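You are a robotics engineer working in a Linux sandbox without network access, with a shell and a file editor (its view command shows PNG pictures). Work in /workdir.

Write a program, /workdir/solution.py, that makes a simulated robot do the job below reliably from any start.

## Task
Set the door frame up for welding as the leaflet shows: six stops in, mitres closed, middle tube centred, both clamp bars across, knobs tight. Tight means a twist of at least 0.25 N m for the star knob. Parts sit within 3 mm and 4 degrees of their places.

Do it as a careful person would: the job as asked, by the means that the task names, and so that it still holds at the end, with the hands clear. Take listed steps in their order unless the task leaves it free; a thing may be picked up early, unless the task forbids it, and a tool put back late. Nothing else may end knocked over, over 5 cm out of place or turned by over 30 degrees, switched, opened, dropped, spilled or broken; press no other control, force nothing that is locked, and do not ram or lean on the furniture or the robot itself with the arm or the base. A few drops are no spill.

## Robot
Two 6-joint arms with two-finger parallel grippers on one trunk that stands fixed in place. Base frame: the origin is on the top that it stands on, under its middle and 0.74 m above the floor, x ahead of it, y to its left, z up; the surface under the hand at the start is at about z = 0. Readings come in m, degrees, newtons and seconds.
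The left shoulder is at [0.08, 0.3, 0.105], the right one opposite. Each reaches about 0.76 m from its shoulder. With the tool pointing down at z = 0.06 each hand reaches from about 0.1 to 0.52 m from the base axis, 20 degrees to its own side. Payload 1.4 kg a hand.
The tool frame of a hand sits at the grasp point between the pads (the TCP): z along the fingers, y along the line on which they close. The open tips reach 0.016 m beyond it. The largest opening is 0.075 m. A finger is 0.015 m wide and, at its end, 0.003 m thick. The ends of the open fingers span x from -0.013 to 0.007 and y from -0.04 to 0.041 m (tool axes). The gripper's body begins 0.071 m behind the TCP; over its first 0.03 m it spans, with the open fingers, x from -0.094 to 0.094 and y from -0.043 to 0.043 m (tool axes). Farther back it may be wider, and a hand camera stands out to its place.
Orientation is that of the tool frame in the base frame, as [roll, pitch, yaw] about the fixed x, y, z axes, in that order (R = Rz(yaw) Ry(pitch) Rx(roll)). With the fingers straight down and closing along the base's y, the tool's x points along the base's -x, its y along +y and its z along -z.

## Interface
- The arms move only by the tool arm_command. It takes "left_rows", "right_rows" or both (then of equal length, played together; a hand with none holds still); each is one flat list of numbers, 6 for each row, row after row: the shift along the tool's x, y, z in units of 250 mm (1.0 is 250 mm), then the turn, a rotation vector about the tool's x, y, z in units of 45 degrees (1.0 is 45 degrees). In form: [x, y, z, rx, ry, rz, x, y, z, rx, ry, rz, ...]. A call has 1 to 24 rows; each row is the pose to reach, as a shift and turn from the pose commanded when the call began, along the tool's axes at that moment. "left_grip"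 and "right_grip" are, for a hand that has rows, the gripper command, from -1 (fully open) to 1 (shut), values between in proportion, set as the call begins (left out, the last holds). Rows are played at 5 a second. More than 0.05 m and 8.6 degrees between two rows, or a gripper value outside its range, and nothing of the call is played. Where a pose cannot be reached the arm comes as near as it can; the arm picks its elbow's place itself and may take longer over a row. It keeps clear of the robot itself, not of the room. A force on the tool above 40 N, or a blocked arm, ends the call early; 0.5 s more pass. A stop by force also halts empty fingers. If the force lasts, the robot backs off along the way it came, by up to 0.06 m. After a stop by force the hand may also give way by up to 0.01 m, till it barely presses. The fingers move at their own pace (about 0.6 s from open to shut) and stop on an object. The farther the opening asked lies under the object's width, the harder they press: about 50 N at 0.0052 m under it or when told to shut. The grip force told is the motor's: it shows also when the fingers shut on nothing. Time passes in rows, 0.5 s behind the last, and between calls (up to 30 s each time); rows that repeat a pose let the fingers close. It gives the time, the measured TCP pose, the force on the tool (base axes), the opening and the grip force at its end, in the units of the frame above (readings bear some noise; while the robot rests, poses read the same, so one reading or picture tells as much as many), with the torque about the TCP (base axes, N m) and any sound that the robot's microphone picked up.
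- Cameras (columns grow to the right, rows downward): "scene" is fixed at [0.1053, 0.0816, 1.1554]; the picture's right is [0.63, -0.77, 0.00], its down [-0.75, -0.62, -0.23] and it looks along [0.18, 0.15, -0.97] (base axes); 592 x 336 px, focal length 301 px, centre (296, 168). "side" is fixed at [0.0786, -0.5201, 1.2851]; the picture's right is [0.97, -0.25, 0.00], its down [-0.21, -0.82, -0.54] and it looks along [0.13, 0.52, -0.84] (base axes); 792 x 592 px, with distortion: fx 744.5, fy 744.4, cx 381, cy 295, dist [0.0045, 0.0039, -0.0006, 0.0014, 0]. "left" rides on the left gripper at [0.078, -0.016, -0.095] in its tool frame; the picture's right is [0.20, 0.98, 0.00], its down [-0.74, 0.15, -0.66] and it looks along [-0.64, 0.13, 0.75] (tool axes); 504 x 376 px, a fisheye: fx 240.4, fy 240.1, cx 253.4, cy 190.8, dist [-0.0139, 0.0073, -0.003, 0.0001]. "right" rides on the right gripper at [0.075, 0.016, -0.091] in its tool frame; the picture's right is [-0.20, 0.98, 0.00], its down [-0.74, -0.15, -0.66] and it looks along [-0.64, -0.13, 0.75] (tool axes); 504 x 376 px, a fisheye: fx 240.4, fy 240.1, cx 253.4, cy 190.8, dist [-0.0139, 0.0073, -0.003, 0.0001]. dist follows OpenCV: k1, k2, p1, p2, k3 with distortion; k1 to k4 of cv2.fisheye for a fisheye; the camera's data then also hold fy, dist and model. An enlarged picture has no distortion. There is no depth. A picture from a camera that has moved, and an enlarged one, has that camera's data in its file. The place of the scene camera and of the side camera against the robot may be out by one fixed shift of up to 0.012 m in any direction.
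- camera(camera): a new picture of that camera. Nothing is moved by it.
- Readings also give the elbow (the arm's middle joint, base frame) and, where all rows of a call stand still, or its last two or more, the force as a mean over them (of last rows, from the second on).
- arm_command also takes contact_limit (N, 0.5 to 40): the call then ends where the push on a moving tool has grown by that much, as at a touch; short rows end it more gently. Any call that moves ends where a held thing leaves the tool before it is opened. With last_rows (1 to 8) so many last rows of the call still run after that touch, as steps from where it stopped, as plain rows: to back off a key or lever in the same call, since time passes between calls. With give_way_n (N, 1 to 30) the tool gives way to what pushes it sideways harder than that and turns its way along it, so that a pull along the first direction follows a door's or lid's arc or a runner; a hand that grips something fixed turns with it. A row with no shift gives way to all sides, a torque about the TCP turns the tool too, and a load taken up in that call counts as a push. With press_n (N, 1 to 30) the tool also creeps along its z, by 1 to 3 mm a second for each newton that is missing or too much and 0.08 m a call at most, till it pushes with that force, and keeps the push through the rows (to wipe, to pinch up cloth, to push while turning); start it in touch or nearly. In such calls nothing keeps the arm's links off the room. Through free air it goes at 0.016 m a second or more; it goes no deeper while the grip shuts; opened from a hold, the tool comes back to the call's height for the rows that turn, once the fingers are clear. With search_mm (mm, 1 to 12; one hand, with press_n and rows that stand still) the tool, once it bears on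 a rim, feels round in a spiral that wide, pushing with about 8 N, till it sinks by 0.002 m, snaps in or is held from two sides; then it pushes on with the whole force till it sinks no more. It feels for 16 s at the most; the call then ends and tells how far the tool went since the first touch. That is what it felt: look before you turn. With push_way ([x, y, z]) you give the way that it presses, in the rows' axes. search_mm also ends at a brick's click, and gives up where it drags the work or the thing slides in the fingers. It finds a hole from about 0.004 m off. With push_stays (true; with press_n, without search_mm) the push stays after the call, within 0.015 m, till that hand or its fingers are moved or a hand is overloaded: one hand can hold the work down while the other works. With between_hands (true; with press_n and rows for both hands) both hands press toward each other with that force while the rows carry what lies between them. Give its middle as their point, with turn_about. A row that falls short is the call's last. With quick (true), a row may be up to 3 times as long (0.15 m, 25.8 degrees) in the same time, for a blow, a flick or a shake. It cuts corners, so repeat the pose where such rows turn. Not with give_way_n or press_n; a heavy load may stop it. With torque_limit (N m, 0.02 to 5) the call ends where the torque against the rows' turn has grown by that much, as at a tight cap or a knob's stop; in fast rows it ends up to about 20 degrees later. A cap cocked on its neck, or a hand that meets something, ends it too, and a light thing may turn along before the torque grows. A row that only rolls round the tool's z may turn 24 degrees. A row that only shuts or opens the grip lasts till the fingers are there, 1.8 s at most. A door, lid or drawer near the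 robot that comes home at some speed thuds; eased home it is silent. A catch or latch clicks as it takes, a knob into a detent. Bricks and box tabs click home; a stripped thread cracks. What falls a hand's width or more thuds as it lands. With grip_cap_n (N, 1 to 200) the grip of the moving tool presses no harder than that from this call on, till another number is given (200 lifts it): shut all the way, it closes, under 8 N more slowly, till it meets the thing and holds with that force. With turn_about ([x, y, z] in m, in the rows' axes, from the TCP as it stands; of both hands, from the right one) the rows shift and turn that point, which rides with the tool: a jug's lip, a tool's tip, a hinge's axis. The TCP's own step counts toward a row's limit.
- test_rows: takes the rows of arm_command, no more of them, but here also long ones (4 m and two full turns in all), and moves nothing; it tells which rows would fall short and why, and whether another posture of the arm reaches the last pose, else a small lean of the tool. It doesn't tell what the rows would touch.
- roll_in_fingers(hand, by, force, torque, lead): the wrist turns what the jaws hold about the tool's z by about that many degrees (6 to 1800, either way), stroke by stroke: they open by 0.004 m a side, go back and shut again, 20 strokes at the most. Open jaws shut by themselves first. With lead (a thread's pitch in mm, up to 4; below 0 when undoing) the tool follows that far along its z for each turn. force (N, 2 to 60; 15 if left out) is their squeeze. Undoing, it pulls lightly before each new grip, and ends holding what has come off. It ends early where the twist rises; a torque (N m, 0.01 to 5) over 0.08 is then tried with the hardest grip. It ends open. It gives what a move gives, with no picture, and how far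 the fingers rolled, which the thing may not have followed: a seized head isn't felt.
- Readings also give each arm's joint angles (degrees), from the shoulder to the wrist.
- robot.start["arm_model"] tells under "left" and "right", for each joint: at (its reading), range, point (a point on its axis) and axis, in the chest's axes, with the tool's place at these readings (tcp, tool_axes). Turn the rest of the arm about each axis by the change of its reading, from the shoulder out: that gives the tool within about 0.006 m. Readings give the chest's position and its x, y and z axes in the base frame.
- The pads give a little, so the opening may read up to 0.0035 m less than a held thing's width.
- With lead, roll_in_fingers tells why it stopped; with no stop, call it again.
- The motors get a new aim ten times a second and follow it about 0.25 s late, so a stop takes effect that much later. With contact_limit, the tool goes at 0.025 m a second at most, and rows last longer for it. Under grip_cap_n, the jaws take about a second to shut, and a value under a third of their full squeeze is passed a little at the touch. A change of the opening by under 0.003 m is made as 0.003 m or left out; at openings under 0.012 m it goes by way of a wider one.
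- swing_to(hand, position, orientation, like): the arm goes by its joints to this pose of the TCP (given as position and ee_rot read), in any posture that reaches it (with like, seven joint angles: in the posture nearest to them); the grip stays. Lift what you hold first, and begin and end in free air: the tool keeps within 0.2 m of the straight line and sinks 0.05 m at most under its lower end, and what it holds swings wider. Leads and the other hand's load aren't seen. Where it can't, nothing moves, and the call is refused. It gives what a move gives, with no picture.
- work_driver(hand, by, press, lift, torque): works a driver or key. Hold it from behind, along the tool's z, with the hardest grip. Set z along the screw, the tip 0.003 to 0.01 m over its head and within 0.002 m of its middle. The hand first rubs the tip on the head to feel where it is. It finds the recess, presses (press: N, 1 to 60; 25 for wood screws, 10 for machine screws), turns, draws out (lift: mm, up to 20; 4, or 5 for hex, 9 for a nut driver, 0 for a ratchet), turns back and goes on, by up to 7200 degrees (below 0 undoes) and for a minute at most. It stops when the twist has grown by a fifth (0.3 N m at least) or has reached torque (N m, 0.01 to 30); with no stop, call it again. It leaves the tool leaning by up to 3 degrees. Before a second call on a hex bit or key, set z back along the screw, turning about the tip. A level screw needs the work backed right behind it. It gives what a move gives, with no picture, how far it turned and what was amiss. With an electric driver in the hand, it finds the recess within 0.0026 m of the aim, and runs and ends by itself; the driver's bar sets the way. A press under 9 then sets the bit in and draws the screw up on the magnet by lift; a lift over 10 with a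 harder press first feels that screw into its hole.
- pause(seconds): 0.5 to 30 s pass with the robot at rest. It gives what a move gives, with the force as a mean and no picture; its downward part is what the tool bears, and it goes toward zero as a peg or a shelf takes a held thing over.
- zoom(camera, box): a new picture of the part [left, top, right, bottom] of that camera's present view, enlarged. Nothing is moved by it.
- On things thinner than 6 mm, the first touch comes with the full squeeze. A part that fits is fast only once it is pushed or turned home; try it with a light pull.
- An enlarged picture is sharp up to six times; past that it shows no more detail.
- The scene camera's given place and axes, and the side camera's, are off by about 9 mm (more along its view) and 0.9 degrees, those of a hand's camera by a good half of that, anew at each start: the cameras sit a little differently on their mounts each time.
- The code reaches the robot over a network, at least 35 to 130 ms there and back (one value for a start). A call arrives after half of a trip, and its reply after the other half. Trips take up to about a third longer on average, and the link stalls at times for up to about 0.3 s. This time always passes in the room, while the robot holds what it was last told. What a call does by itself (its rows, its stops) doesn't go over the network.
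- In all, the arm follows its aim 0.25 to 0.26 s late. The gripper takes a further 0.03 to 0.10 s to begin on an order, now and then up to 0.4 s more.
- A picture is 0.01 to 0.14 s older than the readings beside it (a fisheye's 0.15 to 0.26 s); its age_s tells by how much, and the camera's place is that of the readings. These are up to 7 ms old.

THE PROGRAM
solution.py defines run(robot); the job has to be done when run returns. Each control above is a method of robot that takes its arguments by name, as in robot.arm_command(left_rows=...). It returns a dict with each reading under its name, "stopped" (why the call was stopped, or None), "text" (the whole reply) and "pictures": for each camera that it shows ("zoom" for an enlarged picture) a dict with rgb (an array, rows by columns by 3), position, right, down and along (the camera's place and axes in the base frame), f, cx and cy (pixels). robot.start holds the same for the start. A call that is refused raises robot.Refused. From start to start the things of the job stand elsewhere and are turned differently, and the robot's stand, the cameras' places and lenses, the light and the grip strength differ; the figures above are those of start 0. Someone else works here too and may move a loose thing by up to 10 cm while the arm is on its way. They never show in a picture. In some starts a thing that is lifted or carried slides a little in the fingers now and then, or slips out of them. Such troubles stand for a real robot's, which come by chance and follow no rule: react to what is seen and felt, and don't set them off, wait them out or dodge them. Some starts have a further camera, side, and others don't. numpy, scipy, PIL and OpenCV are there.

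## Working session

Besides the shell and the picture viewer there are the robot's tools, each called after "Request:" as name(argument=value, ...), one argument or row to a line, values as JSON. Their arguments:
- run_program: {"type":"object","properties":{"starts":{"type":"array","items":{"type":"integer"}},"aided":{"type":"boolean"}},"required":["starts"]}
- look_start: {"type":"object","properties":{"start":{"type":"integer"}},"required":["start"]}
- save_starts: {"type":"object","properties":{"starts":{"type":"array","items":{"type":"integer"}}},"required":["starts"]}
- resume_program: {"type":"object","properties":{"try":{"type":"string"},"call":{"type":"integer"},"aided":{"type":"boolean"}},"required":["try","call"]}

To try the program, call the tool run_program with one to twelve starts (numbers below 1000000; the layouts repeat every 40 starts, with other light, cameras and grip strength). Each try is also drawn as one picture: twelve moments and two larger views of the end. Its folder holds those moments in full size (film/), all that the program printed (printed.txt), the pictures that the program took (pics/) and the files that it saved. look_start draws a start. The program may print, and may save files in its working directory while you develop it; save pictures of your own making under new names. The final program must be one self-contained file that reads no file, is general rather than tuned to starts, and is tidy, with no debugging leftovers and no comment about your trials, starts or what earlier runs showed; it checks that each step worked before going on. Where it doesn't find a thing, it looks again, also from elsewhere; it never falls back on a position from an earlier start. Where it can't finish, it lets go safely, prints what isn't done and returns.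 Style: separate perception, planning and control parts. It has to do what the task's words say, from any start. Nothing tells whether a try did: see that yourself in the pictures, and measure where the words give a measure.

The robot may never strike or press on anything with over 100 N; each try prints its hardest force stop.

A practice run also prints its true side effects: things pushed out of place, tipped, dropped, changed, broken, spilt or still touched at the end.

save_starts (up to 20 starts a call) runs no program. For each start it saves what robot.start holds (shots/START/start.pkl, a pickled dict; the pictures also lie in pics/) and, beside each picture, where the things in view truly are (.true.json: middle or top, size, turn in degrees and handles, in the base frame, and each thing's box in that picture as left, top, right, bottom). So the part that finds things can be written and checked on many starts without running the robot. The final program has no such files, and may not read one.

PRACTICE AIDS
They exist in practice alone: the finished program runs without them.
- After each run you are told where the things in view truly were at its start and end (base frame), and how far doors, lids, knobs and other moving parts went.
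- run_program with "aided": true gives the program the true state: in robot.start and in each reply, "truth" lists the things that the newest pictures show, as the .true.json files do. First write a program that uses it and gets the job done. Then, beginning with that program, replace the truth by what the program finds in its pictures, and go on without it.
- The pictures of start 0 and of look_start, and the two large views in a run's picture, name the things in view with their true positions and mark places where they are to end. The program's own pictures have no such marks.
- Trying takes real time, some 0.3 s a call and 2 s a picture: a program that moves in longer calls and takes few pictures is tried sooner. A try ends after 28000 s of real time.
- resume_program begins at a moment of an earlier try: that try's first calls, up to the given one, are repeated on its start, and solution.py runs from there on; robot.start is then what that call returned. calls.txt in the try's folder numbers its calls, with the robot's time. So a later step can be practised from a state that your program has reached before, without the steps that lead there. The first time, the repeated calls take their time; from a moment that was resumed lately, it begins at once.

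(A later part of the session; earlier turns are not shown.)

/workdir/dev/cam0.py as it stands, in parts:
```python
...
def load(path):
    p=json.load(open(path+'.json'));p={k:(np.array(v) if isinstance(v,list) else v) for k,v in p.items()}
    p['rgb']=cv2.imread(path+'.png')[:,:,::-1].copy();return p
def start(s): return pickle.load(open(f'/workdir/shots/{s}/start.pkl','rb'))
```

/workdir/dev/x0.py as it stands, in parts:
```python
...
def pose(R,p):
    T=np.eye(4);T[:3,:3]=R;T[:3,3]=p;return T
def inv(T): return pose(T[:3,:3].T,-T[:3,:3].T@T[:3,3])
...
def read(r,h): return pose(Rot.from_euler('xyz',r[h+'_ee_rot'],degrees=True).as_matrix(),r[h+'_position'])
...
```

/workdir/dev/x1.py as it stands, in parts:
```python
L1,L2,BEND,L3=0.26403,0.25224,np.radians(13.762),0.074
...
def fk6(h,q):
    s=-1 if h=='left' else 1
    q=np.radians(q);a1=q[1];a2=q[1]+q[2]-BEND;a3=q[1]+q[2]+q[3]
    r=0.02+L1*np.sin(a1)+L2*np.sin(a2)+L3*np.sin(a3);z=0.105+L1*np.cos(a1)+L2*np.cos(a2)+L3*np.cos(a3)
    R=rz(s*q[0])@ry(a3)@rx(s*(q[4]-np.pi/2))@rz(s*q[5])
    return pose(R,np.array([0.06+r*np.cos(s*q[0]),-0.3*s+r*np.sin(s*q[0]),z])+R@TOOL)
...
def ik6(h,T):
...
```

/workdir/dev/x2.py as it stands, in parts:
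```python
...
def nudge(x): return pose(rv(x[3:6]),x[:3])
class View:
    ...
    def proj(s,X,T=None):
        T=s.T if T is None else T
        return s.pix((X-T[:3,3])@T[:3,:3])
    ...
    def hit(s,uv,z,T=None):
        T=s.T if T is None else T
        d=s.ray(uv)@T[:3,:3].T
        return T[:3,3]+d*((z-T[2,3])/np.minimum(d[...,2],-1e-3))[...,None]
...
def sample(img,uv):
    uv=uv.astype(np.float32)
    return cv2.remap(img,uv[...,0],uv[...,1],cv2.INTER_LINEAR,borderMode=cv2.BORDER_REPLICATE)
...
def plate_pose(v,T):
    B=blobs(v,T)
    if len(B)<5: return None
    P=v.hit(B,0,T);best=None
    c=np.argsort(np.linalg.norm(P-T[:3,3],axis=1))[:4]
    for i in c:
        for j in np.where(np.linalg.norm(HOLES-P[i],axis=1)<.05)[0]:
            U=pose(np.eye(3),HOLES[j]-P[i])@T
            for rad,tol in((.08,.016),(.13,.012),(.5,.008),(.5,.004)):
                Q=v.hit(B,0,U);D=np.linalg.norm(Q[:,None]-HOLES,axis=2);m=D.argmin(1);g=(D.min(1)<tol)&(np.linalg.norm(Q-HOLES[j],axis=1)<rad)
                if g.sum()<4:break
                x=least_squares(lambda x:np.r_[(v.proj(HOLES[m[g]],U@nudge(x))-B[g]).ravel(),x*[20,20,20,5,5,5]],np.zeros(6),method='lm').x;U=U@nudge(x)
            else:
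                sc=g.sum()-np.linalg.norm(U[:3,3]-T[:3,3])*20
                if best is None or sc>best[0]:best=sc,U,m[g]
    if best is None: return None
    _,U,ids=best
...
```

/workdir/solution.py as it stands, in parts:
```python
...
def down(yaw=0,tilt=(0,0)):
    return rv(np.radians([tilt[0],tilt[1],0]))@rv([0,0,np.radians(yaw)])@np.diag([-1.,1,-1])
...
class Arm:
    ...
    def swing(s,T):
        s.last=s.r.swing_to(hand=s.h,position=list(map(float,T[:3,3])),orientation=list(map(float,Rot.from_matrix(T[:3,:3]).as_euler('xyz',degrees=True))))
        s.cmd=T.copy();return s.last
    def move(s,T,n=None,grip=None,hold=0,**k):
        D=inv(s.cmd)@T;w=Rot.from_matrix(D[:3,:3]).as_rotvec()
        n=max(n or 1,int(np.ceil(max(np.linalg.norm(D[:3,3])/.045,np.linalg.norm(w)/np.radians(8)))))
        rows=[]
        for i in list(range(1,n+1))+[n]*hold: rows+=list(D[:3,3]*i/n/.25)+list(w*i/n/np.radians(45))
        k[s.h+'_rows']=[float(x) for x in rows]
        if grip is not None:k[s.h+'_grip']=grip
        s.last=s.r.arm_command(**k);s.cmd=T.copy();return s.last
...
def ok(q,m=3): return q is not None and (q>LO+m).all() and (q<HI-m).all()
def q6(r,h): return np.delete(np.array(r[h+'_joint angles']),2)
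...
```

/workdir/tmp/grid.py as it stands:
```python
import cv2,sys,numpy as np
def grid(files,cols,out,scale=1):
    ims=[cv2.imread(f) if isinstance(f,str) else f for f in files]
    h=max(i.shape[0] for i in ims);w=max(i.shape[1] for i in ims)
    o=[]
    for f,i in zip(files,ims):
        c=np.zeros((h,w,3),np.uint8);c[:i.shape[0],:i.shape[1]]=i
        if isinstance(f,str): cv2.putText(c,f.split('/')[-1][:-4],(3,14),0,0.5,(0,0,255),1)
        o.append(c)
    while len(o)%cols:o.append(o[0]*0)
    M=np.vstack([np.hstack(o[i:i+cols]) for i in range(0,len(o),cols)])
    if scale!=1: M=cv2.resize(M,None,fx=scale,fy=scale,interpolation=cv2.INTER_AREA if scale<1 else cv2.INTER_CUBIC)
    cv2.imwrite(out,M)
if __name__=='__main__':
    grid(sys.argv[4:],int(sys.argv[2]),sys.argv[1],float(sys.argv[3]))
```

View /workdir/tmp/a.png

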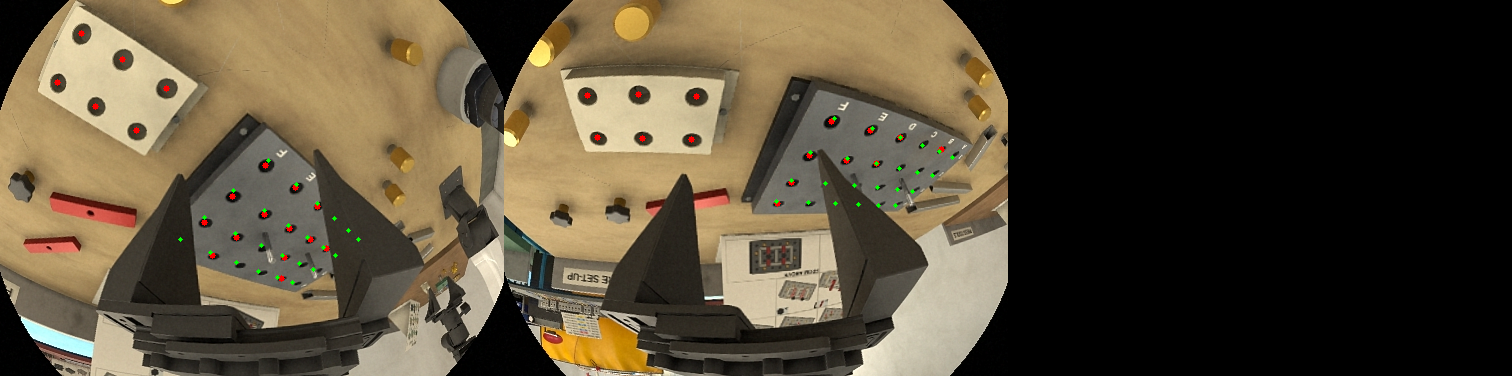

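```bash
cd /workdir; python3 - <<'E'
s=open('dev/x2.py').read()
s=s.replace("P=v.hit(B,0,T);best=None","P=v.hit(B,0,T);best=None\n    k=(abs(P[:,0])<.11)&(abs(P[:,1])<.16);B=B[k];P=P[k]")
s=s.replace("((.08,.016),","((.11,.016),")
open('dev/x2.py','w').write(s)
E
cat > tmp/t.py <<'E'
for f in '012':exec(open(f'dev/x{f}.py').read())
for s,py in ((1,0.008),(2,-0.003)):
    log,z=pickle.load(open(f'runs/007_start{s}/cal.pkl','rb'))
    Pl=pose(np.eye(3),[.345,py,.02]);out=[];nn=0
    for i,l in enumerate(log):
        v=View(l['pic']);r=plate_pose(v,inv(Pl)@v.T)
        if r is None: nn+=1;continue
        l['U']=r[0];l['n']=r[1];l['V']=v.T;l['Pl']=Pl;out.append({k:x for k,x in l.items() if k!='pic'})
    print(nn,len(out))
    pickle.dump(out,open(f'tmp/cal{s}.pkl','wb'))
E
python3 tmp/t.py
cat > tmp/fit.py <<'E'
for f in '012':exec(open(f'dev/x{f}.py').read())
np.set_printoptions(linewidth=160,suppress=True,precision=2)
def jac(h,q):
    T=fk6(h,q);J=[]
    for i in range(6):
        d=np.zeros(6);d[i]=.01;U=fk6(h,q+d);J.append(np.r_[U[:3,3]-T[:3,3],Rot.from_matrix(U[:3,:3]@T[:3,:3].T).as_rotvec()]/.01)
    return np.array(J).T
def grav(h,q):
    a=np.radians(q);a1=a[1];a2=a[1]+a[2]-BEND;a3=a[1:4].sum();T=fk6(h,q);J=jac(h,q)*180/np.pi
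    c=T[:3,:3]@[-.035,0,-.1];t=-(J[2]+np.cross(J[3:].T,c)[:,2])*.8*9.8
    t[1]+=9.8*(L1*np.sin(a1)*(.7+1.6)+L2*np.sin(a2)*.9);t[2]+=9.8*L2*np.sin(a2)*.9
    return t
for s in (1,2):
  D=[l for l in pickle.load(open(f'tmp/cal{s}.pkl','rb')) if l['n']>=10]
  for l in D: l['qq']=ik6(l['h'],l['T']);l['g']=grav(l['h'],l['qq']);l['M']=inv(l['T'])@l['V']
  for model in ['off','off+grav','off+grav+dir','off+grav+dir+sg']:
    def res(x):
        Pl=D[0]['Pl']@nudge(np.r_[x[:3],0,0,x[3]]);o=[]
        for l in D:
            y=x[4:34] if l['h']=='left' else x[34:64]
            q=l['qq']+y[:6]
            if 'grav' in model:q=q+y[12:18]*l['g']
            if 'dir' in model:q=q+y[18:24]*np.tanh((l['qc']-l['qq'])*3)
            if 'sg' in model:q=q+y[24:30]*np.tanh(l['g']*20)
            C=fk6(l['h'],q)@l['M']@nudge(y[6:12]);E=Pl@l['U']@inv(C);p=l['T'][:3,3]
            o.append(np.r_[(E[:3,:3]@p+E[:3,3]-p)*1000,np.degrees(Rot.from_matrix(E[:3,:3]).as_rotvec())*3])
        return np.array(o)
    pw=np.r_[[10]*4,np.tile(np.r_[[.1]*6,[50]*3,[20]*3,[.3]*18],2)]
    r=least_squares(lambda x:np.r_[res(x).ravel(),x*pw],np.zeros(64),loss='soft_l1',f_scale=2,max_nfev=8);x=r.x;R=res(x)
    print(s,model,'rms',1.48*np.median(abs(R),0)/[1,1,1,3,3,3],'plate',x[:4]*1000)
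    if model in('off','off+grav+dir+sg'):
      for y in(x[4:34],x[34:]):print('   off',y[:6],'cam',y[6:9]*1000,np.degrees(y[9:12]),'\n     grav',y[12:18],'dir',y[18:24],'sg',y[24:])
E
time python3 tmp/fit.py
```

```text
2 178
0 180
1 off rms [1.26 3.1  2.1  1.47 3.13 1.47] plate [ 6.85 -4.82  2.82 10.76]
   off [ 0. -0. -0. -0.  0. -0.] cam [-1.42  0.87 -2.93] [-0.1  -0.18  0.68] 
     grav [ 0. -0. -0.  0.  0.  0.] dir [-0. -0. -0. -0. -0.  0.] sg [-0.  0.  0. -0. -0. -0.]
   off [-0. -0. -0. -0.  0.  0.] cam [1.26 2.29 2.67] [-0.07 -0.23  0.13] 
     grav [0. 0. 0. 0. 0. 0.] dir [0. 0. 0. 0. 0. 0.] sg [0. 0. 0. 0. 0. 0.]
1 off+grav rms [1.26 3.09 2.1  1.48 3.13 1.47] plate [ 6.85 -4.82  2.83 10.76]
1 off+grav+dir rms [1.26 3.09 2.1  1.48 3.13 1.47] plate [ 6.85 -4.82  2.83 10.76]
1 off+grav+dir+sg rms [1.26 3.09 2.1  1.48 3.13 1.47] plate [ 6.85 -4.82  2.83 10.76]
   off [ 0. -0. -0. -0.  0. -0.] cam [-1.41  0.88 -2.93] [-0.1  -0.18  0.68] 
     grav [ 0. -0. -0. -0.  0. -0.] dir [-0. -0. -0. -0. -0. -0.] sg [ 0. -0. -0. -0.  0.  0.]
   off [-0. -0. -0. -0.  0.  0.] cam [1.26 2.29 2.67] [-0.07 -0.23  0.13] 
     grav [ 0. -0. -0. -0. -0. -0.] dir [-0. -0.  0. -0. -0.  0.] sg [ 0. -0. -0. -0. -0.  0.]
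2 off rms [1.25 2.26 1.13 0.96 2.11 1.93] plate [6.85 4.71 2.72 2.25]
   off [ 0. -0. -0. -0.  0.  0.] cam [-3.22  3.9   1.31] [-0.16  0.3   0.02] 
     grav [-0.  0.  0.  0. -0.  0.] dir [ 0. -0.  0.  0.  0.  0.] sg [-0.  0. -0. -0.  0. -0.]
   off [-0. -0. -0. -0. -0.  0.] cam [ 6.53 -0.71  2.89] [-0.12 -0.25  0.29] 
     grav [0. 0. 0. 0. 0. 0.] dir [0. 0. 0. 0. 0. 0.] sg [0. 0. 0. 0. 0. 0.]
2 off+grav rms [1.25 2.26 1.11 0.96 2.11 1.93] plate [6.86 4.71 2.73 2.24]
2 off+grav+dir rms [1.25 2.26 1.11 0.96 2.11 1.93] plate [6.86 4.71 2.73 2.24]
2 off+grav+dir+sg rms [1.25 2.26 1.11 0.96 2.1  1.93] plate [6.86 4.71 2.73 2.24]
   off [ 0. -0. -0. -0.  0.  0.] cam [-3.22  3.89  1.32] [-0.16  0.3   0.02] 
     grav [-0. -0. -0. -0.  0. -0.] dir [-0. -0. -0. -0. -0.  0.] sg [-0. -0. -0. -0.  0. -0.]
   off [-0. -0. -0. -0. -0.  0.] cam [ 6.52 -0.71  2.89] [-0.12 -0.25  0.29] 
     grav [ 0. -0. -0. -0.  0.  0.] dir [-0. -0. -0. -0. -0. -0.] sg [-0. -0. -0. -0.  0.  0.]
real	0m38.869s
user	0m41.818s
sys	0m0.084s
```

```bash
cd /workdir; python3 - <<'E'
s=open('tmp/fit.py').read()
s=s.replace("r=least_squares(lambda x:np.r_[res(x).ravel(),x*pw],np.zeros(64),loss='soft_l1',f_scale=2,max_nfev=8);x=r.x;R=res(x)",
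"""x=np.zeros(64)
    J=np.array([(res(e*1e-4)-res(x)).ravel()/1e-4 for e in np.eye(64)]).T
    for it in range(10):
        r=res(x).ravel();w=1/np.sqrt(1+(r/(2 if it else 100))**2)
        x=x-np.linalg.lstsq(np.r_[J*w[:,None],np.diag(pw)],np.r_[r*w,x*pw],rcond=None)[0]
    R=res(x)""")
open('tmp/fit.py','w').write(s)
E
time python3 tmp/fit.py
```

```text
1 off rms [0.7  1.02 1.03 0.26 0.17 0.24] plate [10.51 -8.08  5.2  -9.89]
   off [ 1.27  0.32 -0.07 -1.66  2.83 -2.72] cam [-3.7   4.19 -5.55] [0.51 0.17 0.1 ] 
     grav [-0. -0. -0.  0.  0.  0.] dir [-0. -0. -0. -0. -0. -0.] sg [ 0. -0. -0. -0. -0.  0.]
   off [ 0.18  0.47 -0.14 -0.67  1.64  2.09] cam [-1.31  4.37 -1.65] [0.03 0.53 0.36] 
     grav [ 0.  0.  0.  0. -0.  0.] dir [ 0.  0. -0.  0. -0.  0.] sg [ 0.  0. -0.  0.  0.  0.]
1 off+grav rms [0.76 1.04 0.98 0.21 0.16 0.24] plate [11.21 -7.38  3.76 -8.48]
1 off+grav+dir rms [0.45 0.56 1.03 0.2  0.15 0.13] plate [11.06 -7.72  4.04 -9.03]
1 off+grav+dir+sg rms [0.42 0.56 1.01 0.2  0.13 0.12] plate [11.05 -7.87  3.64 -9.08]
   off [ 1.22  0.2  -0.56 -1.82  2.84 -2.67] cam [-3.51  3.4  -4.33] [0.5  0.12 0.13] 
     grav [-0.    0.01  0.15  0.03  0.28 -0.09] dir [-0.23 -0.05 -0.03 -0.03 -0.11 -0.06] sg [-0.    0.02 -0.06  0.14 -0.1  -0.12]
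   off [ 0.18  0.55 -2.64 -0.46  1.65  2.13] cam [-1.58  2.74  0.29] [0.01 0.62 0.3 ] 
     grav [-0.   -0.01  0.58 -0.08 -0.39  0.07] dir [-0.21 -0.09 -0.02 -0.07 -0.08 -0.08] sg [ 0.    0.06 -0.29  0.06  0.03  0.14]
2 off rms [0.68 0.89 0.57 0.2  0.19 0.24] plate [11.03  3.47  6.13 -5.51]
   off [ 0.87  0.17 -0.06 -1.58  2.2   1.21] cam [-1.93  5.95 -2.38] [-0.12  0.11  0.45] 
     grav [-0.  0. -0. -0.  0. -0.] dir [-0.  0. -0.  0. -0.  0.] sg [ 0. -0.  0.  0. -0.  0.]
   off [-0.07  0.02  0.2  -1.13  0.42  2.76] cam [ 3.16  2.51 -0.47] [ 0.17  0.17 -0.  ] 
     grav [ 0. -0.  0.  0.  0. -0.] dir [ 0. -0.  0. -0.  0.  0.] sg [ 0.  0.  0. -0.  0.  0.]
2 off+grav rms [0.65 0.94 0.55 0.18 0.17 0.24] plate [11.26  3.85  4.37 -4.65]
2 off+grav+dir rms [0.4  0.38 0.57 0.14 0.12 0.09] plate [11.25  3.45  4.74 -5.13]
2 off+grav+dir+sg rms [0.38 0.32 0.57 0.15 0.1  0.09] plate [11.2   3.41  4.52 -5.04]
   off [ 0.89 -0.03 -0.4  -1.63  2.21  1.47] cam [-1.43  4.74 -0.75] [-0.12 -0.06  0.6 ] 
     grav [ 0.    0.02  0.09  0.06  0.16 -0.05] dir [-0.21 -0.05 -0.04 -0.05 -0.14 -0.06] sg [-0.   -0.   -0.04  0.13 -0.06 -0.05]
   off [-0.07 -0.16 -1.09 -1.06  0.44  2.72] cam [3.09 1.07 1.2 ] [0.17 0.19 0.01] 
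     grav [-0.    0.02  0.31  0.06 -0.21  0.01] dir [-0.21 -0.07 -0.03 -0.07 -0.14 -0.08] sg [ 0.   -0.02 -0.12  0.05  0.02  0.  ]
real	0m18.374s
user	0m20.507s
sys	0m0.112s
```

```bash
cd /workdir; cat > dev/e3.py <<'E'
def zoomat(robot,cam,p,X,half):
    v=View(p);uv=v.proj(np.array(X));s=half*p['f']/np.linalg.norm(np.array(X)-p['position'])
    return robot.zoom(camera=cam,box=[float(uv[0]-s),float(uv[1]-s),float(uv[0]+s),float(uv[1]+s)])['pictures']['zoom']
def run(robot):
    R=Arm(robot,'right');p=robot.start['pictures']['side'];log=[]
    for name,X in [('a',[.12,-.62,.11])]:
        X=np.array(X);d=X-p['position'];d/=np.linalg.norm(d)
        z=np.array([0,0,-1.]);z-=d*(z@d);z/=np.linalg.norm(z)
        for x in (d,-d,np.cross(d,z),-np.cross(d,z)):
            T=pose(np.stack([x,np.cross(z,x),z],1),X)
            if not ok(ik6('right',T),1): print('no',ik6('right',T));continue
            R.swing(T)
            for g in (-1,1):
                for i in range(3):
                    R.move(T@inv(R.T)@R.cmd,hold=2,grip=g)
                log.append((R.T,g,zoomat(robot,'side',p,R.T[:3,3]-R.T[:3,2]*.04,.07),zoomat(robot,'side',p,R.T[:3,3]-R.T[:3,2]*.13,.17)))
    f=[]
    for g in (-1,-.5,0,.5,1):
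        r=R.move(R.cmd,hold=3,grip=g);print(g,r['right_width'])
        f.append((g,r['right_width'],robot.zoom(camera='right',box=[152,90,352,240])['pictures']['zoom']))
    pickle.dump((log,f),open('g.pkl','wb'))
E
cat dev/x[012].py dev/e3.py > solution.py
```

```text
(no output)
```

Request:
run_program(
  starts=[7],
)

```text
start 7: the program ran to its end; ended at 35 s after 43 calls; force stops 0; side effects: none; picture: runs/008_start7/film.png
truly, at the start (base frame, m): round stop middle [0.21, -0.083, 0.021], turned -18.0 degrees; round stop middle [0.188, -0.292, 0.021], turned -99.0 degrees; round stop middle [0.492, 0.097, 0.021], turned -87.0 degrees; round stop middle [0.167, 0.114, 0.021], turned 26.0 degrees; round stop middle [0.588, -0.147, 0.021], turned -105.0 degrees; round stop middle [0.313, -0.256, 0.021], turned 99.0 degrees; long frame tube middle [0.556, 0.528, 0.01], turned 70.0 degrees; long frame tube middle [0.417, 0.494, 0.01], turned -88.0 degrees; short frame tube middle [0.327, 0.453, 0.01], turned -57.0 degrees; short frame tube middle [0.156, 0.423, 0.01], turned 162.0 degrees; middle tube middle [0.312, 0.647, 0.01], turned 142.0 degrees; clamp bar middle [0.458, -0.073, 0.006], turned 81.0 degrees; clamp bar middle [0.448, -0.305, 0.006], turned -69.0 degrees; star knob middle [0.084, -0.086, 0.015], turned -86.0 degrees; star knob middle [0.448, -0.208, 0.015], turned 110.0 degrees
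truly, at the end (base frame, m): round stop middle [0.21, -0.083, 0.021], turned -18.0 degrees; round stop middle [0.188, -0.292, 0.021], turned -99.0 degrees; round stop middle [0.492, 0.097, 0.021], turned -87.0 degrees; round stop middle [0.167, 0.114, 0.021], turned 26.0 degrees; round stop middle [0.588, -0.147, 0.021], turned -105.0 degrees; round stop middle [0.313, -0.256, 0.021], turned 99.0 degrees; long frame tube middle [0.556, 0.528, 0.01], turned 70.0 degrees; long frame tube middle [0.417, 0.494, 0.01], turned -88.0 degrees; short frame tube middle [0.327, 0.453, 0.01], turned -57.0 degrees; short frame tube middle [0.156, 0.423, 0.01], turned 162.0 degrees; middle tube middle [0.312, 0.647, 0.01], turned 142.0 degrees; clamp bar middle [0.458, -0.073, 0.006], turned 81.0 degrees; clamp bar middle [0.448, -0.305, 0.006], turned -69.0 degrees; star knob middle [0.084, -0.086, 0.015], turned -86.0 degrees; star knob middle [0.448, -0.208, 0.015], turned 110.0 degrees
no [-66.40656977  -0.76510123 113.00421699  65.8503883  117.17278676
 175.8223804 ]
-1 0.075
-0.5 0.056
0 0.038
0.5 0.019
1 0.0
```

```bash
cd /workdir; cat > tmp/t.py <<'E'
for f in '012':exec(open(f'dev/x{f}.py').read())
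from grid import grid
import glob
log,f=pickle.load(open(sorted(glob.glob('runs/*'))[-1]+'/g.pkl','rb'))
ims=[]
for T,g,a,b in log:
  for p in ((a,b) if g==-1 else (a,)):
    v=View(p);d=T[:3,3]-v.T[:3,3];k=np.argmin(abs(d@T[:3,:2]))
    res=.0004 if p is a else .0008
    A,Z=np.meshgrid((np.arange(500)-250)*res,(np.arange(500)-(400 if p is a else 450))*res)
    X=T[:3,3]+A[...,None]*T[:3,k]+Z[...,None]*T[:3,2]
    im=sample(v.rgb,v.proj(X))[:,:,::-1].copy();im=np.clip(255*(im/255.)**.7,0,255).astype(np.uint8)
    for i in range(0,500,25):
        im[i,::3]=(255,255,0);im[::3,i]=(255,255,0)
    cv2.circle(im,(250,400 if p is a else 450),3,(0,0,255),-1);cv2.putText(im,'xy'[k]+f' right, grid {res*25000:.0f}mm',(5,20),0,.7,(0,0,255),2)
    ims.append(im)
grid(ims,3,'tmp/a.png')
E
python3 tmp/t.py
```

```text
(no output)
```

View /workdir/tmp/a.png

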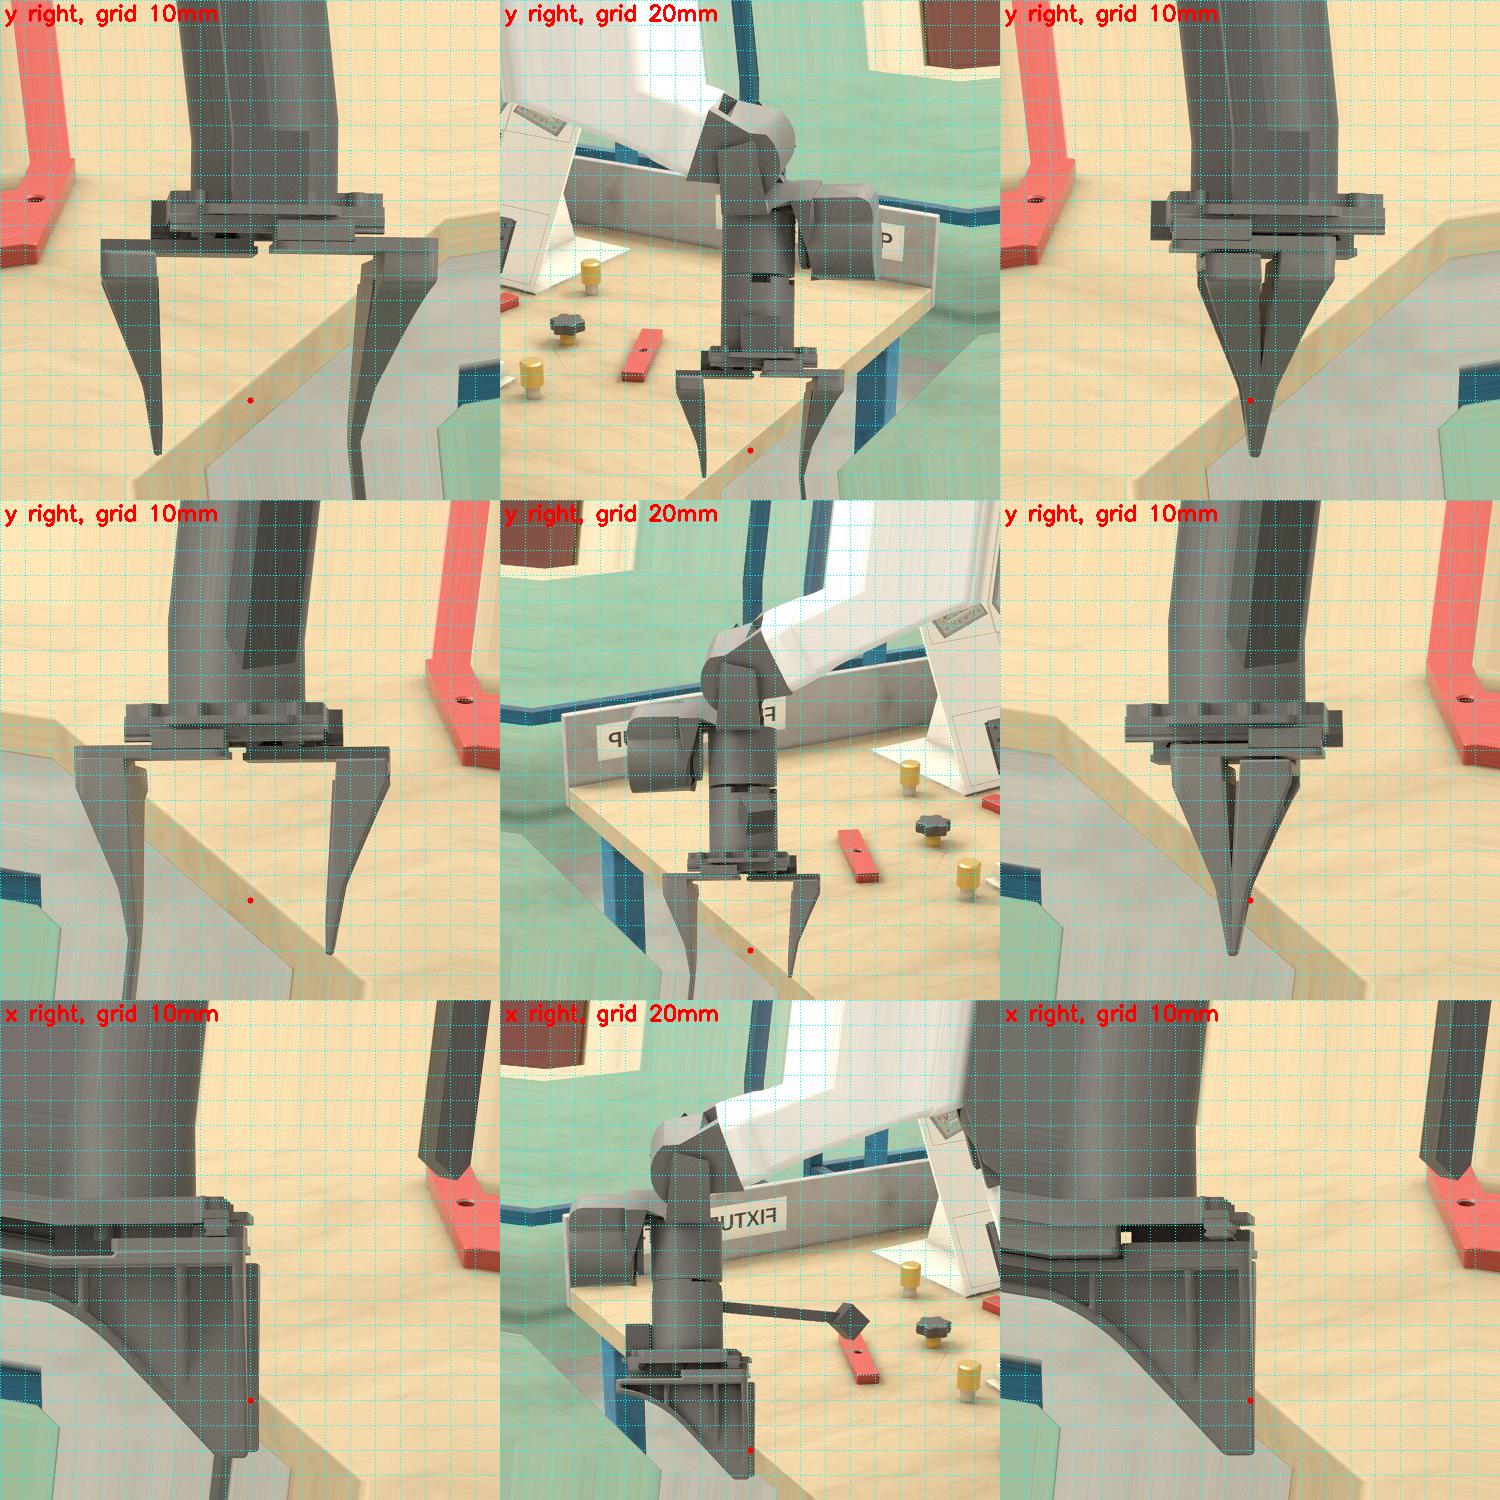

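```bash
cd /workdir
cat > dev/e4.py <<'E'
def run(robot):
    a=Arm(robot,'left');h='left';log=[]
    T=pose(down(-15),[.37,.2,.10]);a.swing(T);q0=ik6(h,T)
    Pl=pose(np.eye(3),[.355,.16,.024])
    for j in range(6):
        amp=[1.4,2.6,2.6,3,2.4,2.][j]
        for k in list(range(0,9,4))+list(range(7,-9,-1))+list(range(-7,9))+[0]:
            q=q0.copy();q[j]+=k*amp/8
            r=a.move(fk6(h,q),hold=1)
            log.append(dict(j=j,qc=q,q=q6(r,h),T=a.T,f=r['left_force'],t=r['left_ft_torque'],pic=robot.zoom(camera=h,box=[110,10,400,250])['pictures']['zoom']))
    pickle.dump(log,open('h.pkl','wb'))
E
cat dev/x[012].py dev/e4.py > solution.py
```

```text
(no output)
```

Request:
run_program(
  starts=[7],
)

```text
start 7: the program ran to its end; ended at 225 s after 433 calls; force stops 0; side effects: none; picture: runs/009_start7/film.png
truly, at the start (base frame, m): round stop middle [0.21, -0.083, 0.021], turned -18.0 degrees; round stop middle [0.188, -0.292, 0.021], turned -99.0 degrees; round stop middle [0.492, 0.097, 0.021], turned -87.0 degrees; round stop middle [0.167, 0.114, 0.021], turned 26.0 degrees; round stop middle [0.588, -0.147, 0.021], turned -105.0 degrees; round stop middle [0.313, -0.256, 0.021], turned 99.0 degrees; long frame tube middle [0.556, 0.528, 0.01], turned 70.0 degrees; long frame tube middle [0.417, 0.494, 0.01], turned -88.0 degrees; short frame tube middle [0.327, 0.453, 0.01], turned -57.0 degrees; short frame tube middle [0.156, 0.423, 0.01], turned 162.0 degrees; middle tube middle [0.312, 0.647, 0.01], turned 142.0 degrees; clamp bar middle [0.458, -0.073, 0.006], turned 81.0 degrees; clamp bar middle [0.448, -0.305, 0.006], turned -69.0 degrees; star knob middle [0.084, -0.086, 0.015], turned -86.0 degrees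; star knob middle [0.448, -0.208, 0.015], turned 110.0 degrees
truly, at the end (base frame, m): round stop middle [0.21, -0.083, 0.021], turned -18.0 degrees; round stop middle [0.188, -0.292, 0.021], turned -99.0 degrees; round stop middle [0.492, 0.097, 0.021], turned -87.0 degrees; round stop middle [0.167, 0.114, 0.021], turned 26.0 degrees; round stop middle [0.588, -0.147, 0.021], turned -105.0 degrees; round stop middle [0.313, -0.256, 0.021], turned 99.0 degrees; long frame tube middle [0.556, 0.528, 0.01], turned 70.0 degrees; long frame tube middle [0.417, 0.494, 0.01], turned -88.0 degrees; short frame tube middle [0.327, 0.453, 0.01], turned -57.0 degrees; short frame tube middle [0.156, 0.423, 0.01], turned 162.0 degrees; middle tube middle [0.312, 0.647, 0.01], turned 142.0 degrees; clamp bar middle [0.458, -0.073, 0.006], turned 81.0 degrees; clamp bar middle [0.448, -0.305, 0.006], turned -69.0 degrees; star knob middle [0.084, -0.086, 0.015], turned -86.0 degrees; star knob middle [0.448, -0.208, 0.015], turned 110.0 degrees; door frame leaflet middle [0.661, 0.109, 0.133], turned -95.0 degrees
```

```bash
cd /workdir; python3 -c "import matplotlib" ; cat > tmp/t.py <<'E'
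for f in '012':exec(open(f'dev/x{f}.py').read())
import glob
np.set_printoptions(linewidth=250,suppress=True,precision=2)
log=pickle.load(open(sorted(glob.glob('runs/*'))[-1]+'/h.pkl','rb'))
Pl=pose(np.eye(3),[.355,.16,.024]);U0=None
for l in log:
    v=View(l['pic']);r=plate_pose(v,inv(Pl)@v.T);l['U']=r[0];l['V']=v.T;del l['pic']
pickle.dump(log,open('tmp/hyst.pkl','wb'))
E
python3 tmp/t.py; cat > tmp/t2.py <<'E'
for f in '012':exec(open(f'dev/x{f}.py').read())
np.set_printoptions(linewidth=250,suppress=True,precision=2)
log=pickle.load(open('tmp/hyst.pkl','rb'));h='left'
M=np.mean([inv(l['T'])@l['V'] for l in log],0)
im=np.full((800,1500,3),255,np.uint8)
for j in range(6):
    L=[l for l in log if l['j']==j][2:-1]
    W=L[0]['V']@inv(L[0]['U'])
    qr=np.array([ik6(h,l['V']@inv(M)) for l in L]);qt=np.array([ik6(h,W@l['U']@inv(M)) for l in L]);qc=np.array([l['qc'] for l in L])
    def plot(x,y,ox,oy,sx,sy,c):
        P=np.stack([ox+(x-x.mean())*sx,oy-y*sy],1).astype(np.int32);cv2.polylines(im,[P],False,c);[cv2.circle(im,tuple(map(int,p)),2,c,-1) for p in P]
        for k in range(-2,3): cv2.line(im,(ox-120,oy-k*80),(ox+120,oy-k*80),(200,200,200))
    plot(qc[:,j],(qc-qr)[:,j],125+250*j,200,38,80,(255,0,0))
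    plot(qr[:,j],(qt-qr)[:,j],125+250*j,650,60,400,(0,0,255))
    F=np.array([l['f']+l['t'] for l in L])
cv2.imwrite('tmp/a.png',im)
E
python3 tmp/t2.py
```

```text
Traceback (most recent call last):
  File "<string>", line 1, in <module>
    import matplotlib
ModuleNotFoundError: No module named 'matplotlib'
```

View /workdir/tmp/a.png

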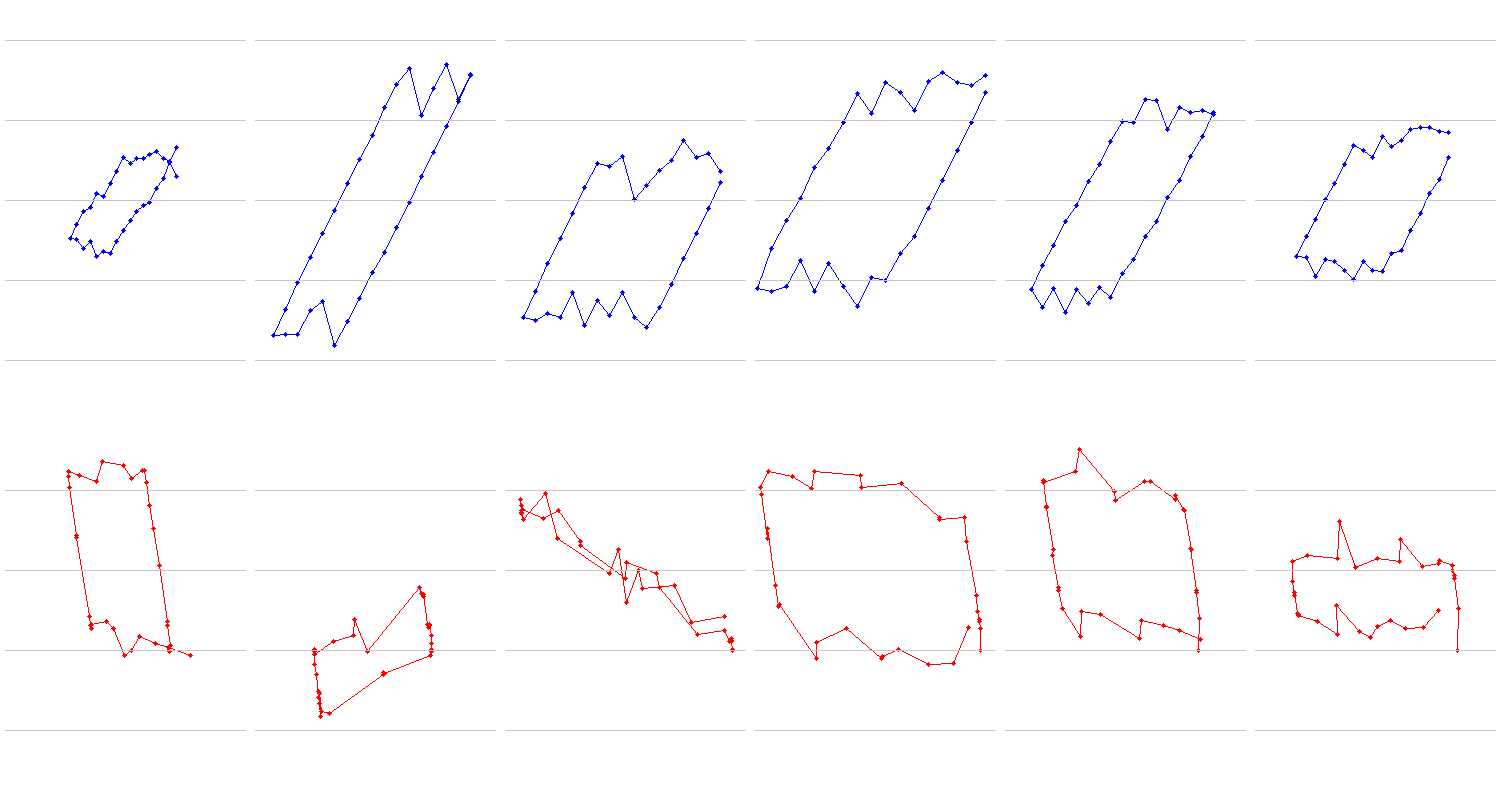

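```bash
cd /workdir; cat > dev/e5.py <<'E'
def run(robot):
    a=Arm(robot,'left');h='left';out=open('o.txt','w')
    np.set_printoptions(linewidth=250,suppress=True,precision=2)
    T=pose(down(-15),[.37,.2,.10]);a.swing(T);a.move(T,hold=2)
    def play(qs):
        rows=[]
        for q in qs:
            D=inv(a.cmd)@fk6(h,q);rows+=list(D[:3,3]/.25)+list(Rot.from_matrix(D[:3,:3]).as_rotvec()/np.radians(45))
        a.last=robot.arm_command(left_rows=[float(x) for x in rows]);a.cmd=fk6(h,qs[-1])
        return (q6(a.last,h)+ik6(h,a.T))/2
    q=play([ik6(h,T)])
    db=np.array([.55,1.5,1.1,1.4,1.1,.85])
    for j in range(6):
        e=np.eye(6)[j]
        for sg in (1,-1):
            q=play([q+sg*e*db[j]*1.8]*2+[q+sg*e*db[j]*.8])
            res=[]
            for k in (.8,.9,1,1.05,1.1,1.15,1.2,1.3,1.4,1.5,1.7,2.):
                r=[]
                for i in range(2):
                    q2=play([q+sg*e*db[j]*k,q]);r.append((q2-q)[j]*sg);q=q2
                res.append(r)
            print('pulse',j,sg,np.array(res).T,file=out)
    for n in (1,2,4):
      for amp in (1.,2.5):
        E=[]
        q0=ik6(h,T);d=np.array([1,1,1,-1,1,1.])
        for i in range(8):
            qt=q0+.13*i*d
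            play([qt-d*(amp+db)*.5,qt-d*(amp+db),qt-d*(amp+db)])
            q=play([qt+d*db*.5-d*amp]+[qt+d*db-d*amp*(1-(k+1)/n) for k in range(n)]+[qt+d*db])
            E.append((qt+d*db-q)*d)
        print('runup',n,amp,np.mean(E,0),np.std(E,0),file=out)
E
cat dev/x[012].py dev/e5.py > solution.py
```

```text
(no output)
```

Request:
run_program(
  starts=[7],
)

```text
start 7: the program crashed; ended at 297 s after 304 calls; force stops 0; side effects: none; picture: runs/010_start7/film.png
truly, at the start (base frame, m): round stop middle [0.21, -0.083, 0.021], turned -18.0 degrees; round stop middle [0.188, -0.292, 0.021], turned -99.0 degrees; round stop middle [0.492, 0.097, 0.021], turned -87.0 degrees; round stop middle [0.167, 0.114, 0.021], turned 26.0 degrees; round stop middle [0.588, -0.147, 0.021], turned -105.0 degrees; round stop middle [0.313, -0.256, 0.021], turned 99.0 degrees; long frame tube middle [0.556, 0.528, 0.01], turned 70.0 degrees; long frame tube middle [0.417, 0.494, 0.01], turned -88.0 degrees; short frame tube middle [0.327, 0.453, 0.01], turned -57.0 degrees; short frame tube middle [0.156, 0.423, 0.01], turned 162.0 degrees; middle tube middle [0.312, 0.647, 0.01], turned 142.0 degrees; clamp bar middle [0.458, -0.073, 0.006], turned 81.0 degrees; clamp bar middle [0.448, -0.305, 0.006], turned -69.0 degrees; star knob middle [0.084, -0.086, 0.015], turned -86.0 degrees; star knob middle [0.448, -0.208, 0.015], turned 110.0 degrees
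truly, at the end (base frame, m): round stop middle [0.21, -0.083, 0.021], turned -18.0 degrees; round stop middle [0.188, -0.292, 0.021], turned -99.0 degrees; round stop middle [0.492, 0.097, 0.021], turned -87.0 degrees; round stop middle [0.167, 0.114, 0.021], turned 26.0 degrees; round stop middle [0.588, -0.147, 0.021], turned -105.0 degrees; round stop middle [0.313, -0.256, 0.021], turned 99.0 degrees; long frame tube middle [0.556, 0.528, 0.01], turned 70.0 degrees; long frame tube middle [0.417, 0.494, 0.01], turned -88.0 degrees; short frame tube middle [0.327, 0.453, 0.01], turned -57.0 degrees; short frame tube middle [0.156, 0.423, 0.01], turned 162.0 degrees; middle tube middle [0.312, 0.647, 0.01], turned 142.0 degrees; clamp bar middle [0.458, -0.073, 0.006], turned 81.0 degrees; clamp bar middle [0.448, -0.305, 0.006], turned -69.0 degrees; star knob middle [0.084, -0.086, 0.015], turned -86.0 degrees; star knob middle [0.448, -0.208, 0.015], turned 110.0 degrees; door frame leaflet middle [0.661, 0.109, 0.133], turned -95.0 degrees
Traceback (most recent call last):
  File "solution.py", line 168, in run
    play([qt-d*(amp+db)*.5,qt-d*(amp+db),qt-d*(amp+db)])
    ~~~~^^^^^^^^^^^^^^^^^^^^^^^^^^^^^^^^^^^^^^^^^^^^^^^^
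  File "solution.py", line 147, in play
    a.last=robot.arm_command(left_rows=[float(x) for x in rows]);a.cmd=fk6(h,qs[-1])
           ~~~~~~~~~~~~~~~~~^^^^^^^^^^^^^^^^^^^^^^^^^^^^^^^^^^^^
Refused: row 1 steps farther than a row can; nothing moved
```

```bash
cd /workdir; cat $(ls -d runs/* | tail -1)/o.txt
```

```text
pulse 0 1 [[-0.01  0.01  0.    0.01  0.    0.06 -0.06  0.   -0.01  0.01  0.    0.  ]
 [-0.08  0.09  0.01  0.   -0.    0.   -0.03  0.    0.01  0.   -0.04  0.04]]
pulse 0 -1 [[-0.09 -0.   -0.1  -0.01  0.09 -0.07 -0.   -0.06 -0.01  0.07  0.07 -0.07]
 [-0.01  0.01  0.01 -0.02 -0.01 -0.    0.07 -0.    0.1  -0.07 -0.11  0.01]]
pulse 1 1 [[-0.03 -0.    0.   -0.   -0.    0.04  0.    0.11  0.15  0.36  0.47  0.94]
 [ 0.01 -0.01  0.02  0.   -0.01 -0.    0.21  0.14  0.06  0.1   0.47  0.91]]
pulse 1 -1 [[-0.08  0.04 -0.   -0.   -0.   -0.01 -0.    0.02  0.01  0.01  0.01  0.01]
 [ 0.01  0.   -0.   -0.    0.01  0.   -0.   -0.   -0.01 -0.01  0.04  0.03]]
pulse 2 1 [[ 0.02  0.    0.    0.16  0.11  0.2   0.63  0.08  0.16  0.03  0.61  0.74]
 [ 0.   -0.   -0.01  0.2   0.01  0.17 -0.05 -0.    0.2   0.2   0.63  0.67]]
pulse 2 -1 [[ 0.02  0.01 -0.02 -0.01  0.06  0.01 -0.   -0.    0.02 -0.01  0.08  0.35]
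 [ 0.06 -0.05  0.03  0.02  0.    0.02  0.    0.07  0.01 -0.04  0.03  0.1 ]]
pulse 3 1 [[-0.01 -0.    0.    0.   -0.    0.1  -0.01  0.05  0.15  0.02  0.15  0.41]
 [-0.    0.   -0.    0.01  0.    0.01 -0.01  0.    0.22  0.16  0.14  0.51]]
pulse 3 -1 [[-0.   -0.    0.   -0.   -0.   -0.    0.   -0.    0.21  0.26  0.    0.31]
 [-0.    0.    0.01  0.    0.   -0.    0.01 -0.   -0.    0.22  0.3   0.41]]
pulse 4 1 [[-0.    0.    0.   -0.    0.    0.    0.    0.    0.   -0.    0.09  0.2 ]
 [ 0.   -0.    0.    0.    0.   -0.   -0.    0.    0.    0.    0.06  0.31]]
pulse 4 -1 [[-0.05 -0.   -0.    0.   -0.    0.   -0.    0.    0.   -0.    0.15  0.25]
 [-0.05  0.05 -0.    0.    0.   -0.   -0.   -0.    0.    0.05  0.    0.25]]
pulse 5 1 [[-0.09 -0.02 -0.01  0.    0.04  0.01 -0.02  0.07  0.   -0.01  0.04 -0.01]
 [ 0.03  0.    0.01 -0.02  0.   -0.03  0.03 -0.02  0.1   0.    0.    0.19]]
pulse 5 -1 [[ 0.03 -0.    0.01 -0.02  0.02  0.01 -0.01 -0.   -0.01  0.01 -0.01  0.04]
 [-0.   -0.01 -0.01 -0.01 -0.    0.01 -0.01  0.02  0.07 -0.    0.    0.15]]
```

```bash
cd /workdir; cat > tmp/t.py <<'E'
exec(open('tmp/fit.py').read().split('for s in (1,2)')[0])
im=np.full((640,1500,3),255,np.uint8)
for s in (1,2):
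  D=pickle.load(open(f'tmp/cal{s}.pkl','rb'))
  for r,h in enumerate(('left','right')):
    L=[l for l in D if l['h']==h];G=np.array([grav(h,l['q']) for l in L]);E=np.array([l['qc']-l['q'] for l in L])
    for j in range(6):
        x=G[:,j]/[1,10,5,1.2,1.2,.5][j]*(200 if j in(1,2) else 110)+(20 if j==1 else 220 if j==2 and G[:,2].mean()<0 else 20 if j==2 else 125)+250*j
        for a,b in zip(x,E[:,j]):cv2.circle(im,(int(a),int(160+320*r-b*70)),2,(255,0,0) if s==1 else (0,0,255),-1)
        for k in range(-2,3): cv2.line(im,(250*j+5,160+320*r-k*70),(250*j+245,160+320*r-k*70),(200,200,200))
    print(G.min(0),G.max(0))
cv2.imwrite('tmp/a.png',im)
E
python3 tmp/t.py; grep leaflet tmp/truth.txt | awk '{print $4,$5,$10}' | tr '\n' ' '
```

```text
[-0.    1.21  3.92 -0.27 -0.23 -0.02] [0.   9.8  4.65 0.49 0.2  0.03]
[-0.    0.32  4.01 -0.19 -0.28 -0.02] [0.   8.88 4.66 0.45 0.15 0.03]
[-0.    1.23  3.93 -0.26 -0.23 -0.02] [0.   9.79 4.65 0.49 0.19 0.03]
[-0.    0.33  4.   -0.19 -0.28 -0.02] [0.   8.84 4.65 0.45 0.15 0.03]
[0.623, 0.182, -76.0 [0.67, 0.0, -90.0 [0.67, 0.034, -87.0 [0.615, 0.29, -100.0 [0.679, -0.084, -90.0 [0.609, 0.225, -91.0 [0.662, 0.12, -89.0 [0.666, 0.01, -88.0 [0.646, 0.252, -90.0 [0.614, -0.001, -88.0 [0.674, 0.001, -92.0 [0.667, 0.131, -90.0 [0.663, 0.207, -90.0 [0.652, 0.158, -89.0 [0.655, 0.147, -98.0 [0.633, 0.027, -91.0 [0.656, 0.222, -90.0 [0.657, 0.206, -89.0 [0.657, 0.109, -89.0 [0.644, 0.299, -93.0 [0.645, 0.163, -90.0 [0.673, 0.278, -86.0 [0.672, 0.325, -89.0 [0.669, 0.326, -87.0 [0.656, 0.331, -85.0 [0.566, -0.092, -87.0 [0.659, -0.145, -83.0 [0.655, 0.257, -91.0 [0.677, 0.098, -89.0 
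```

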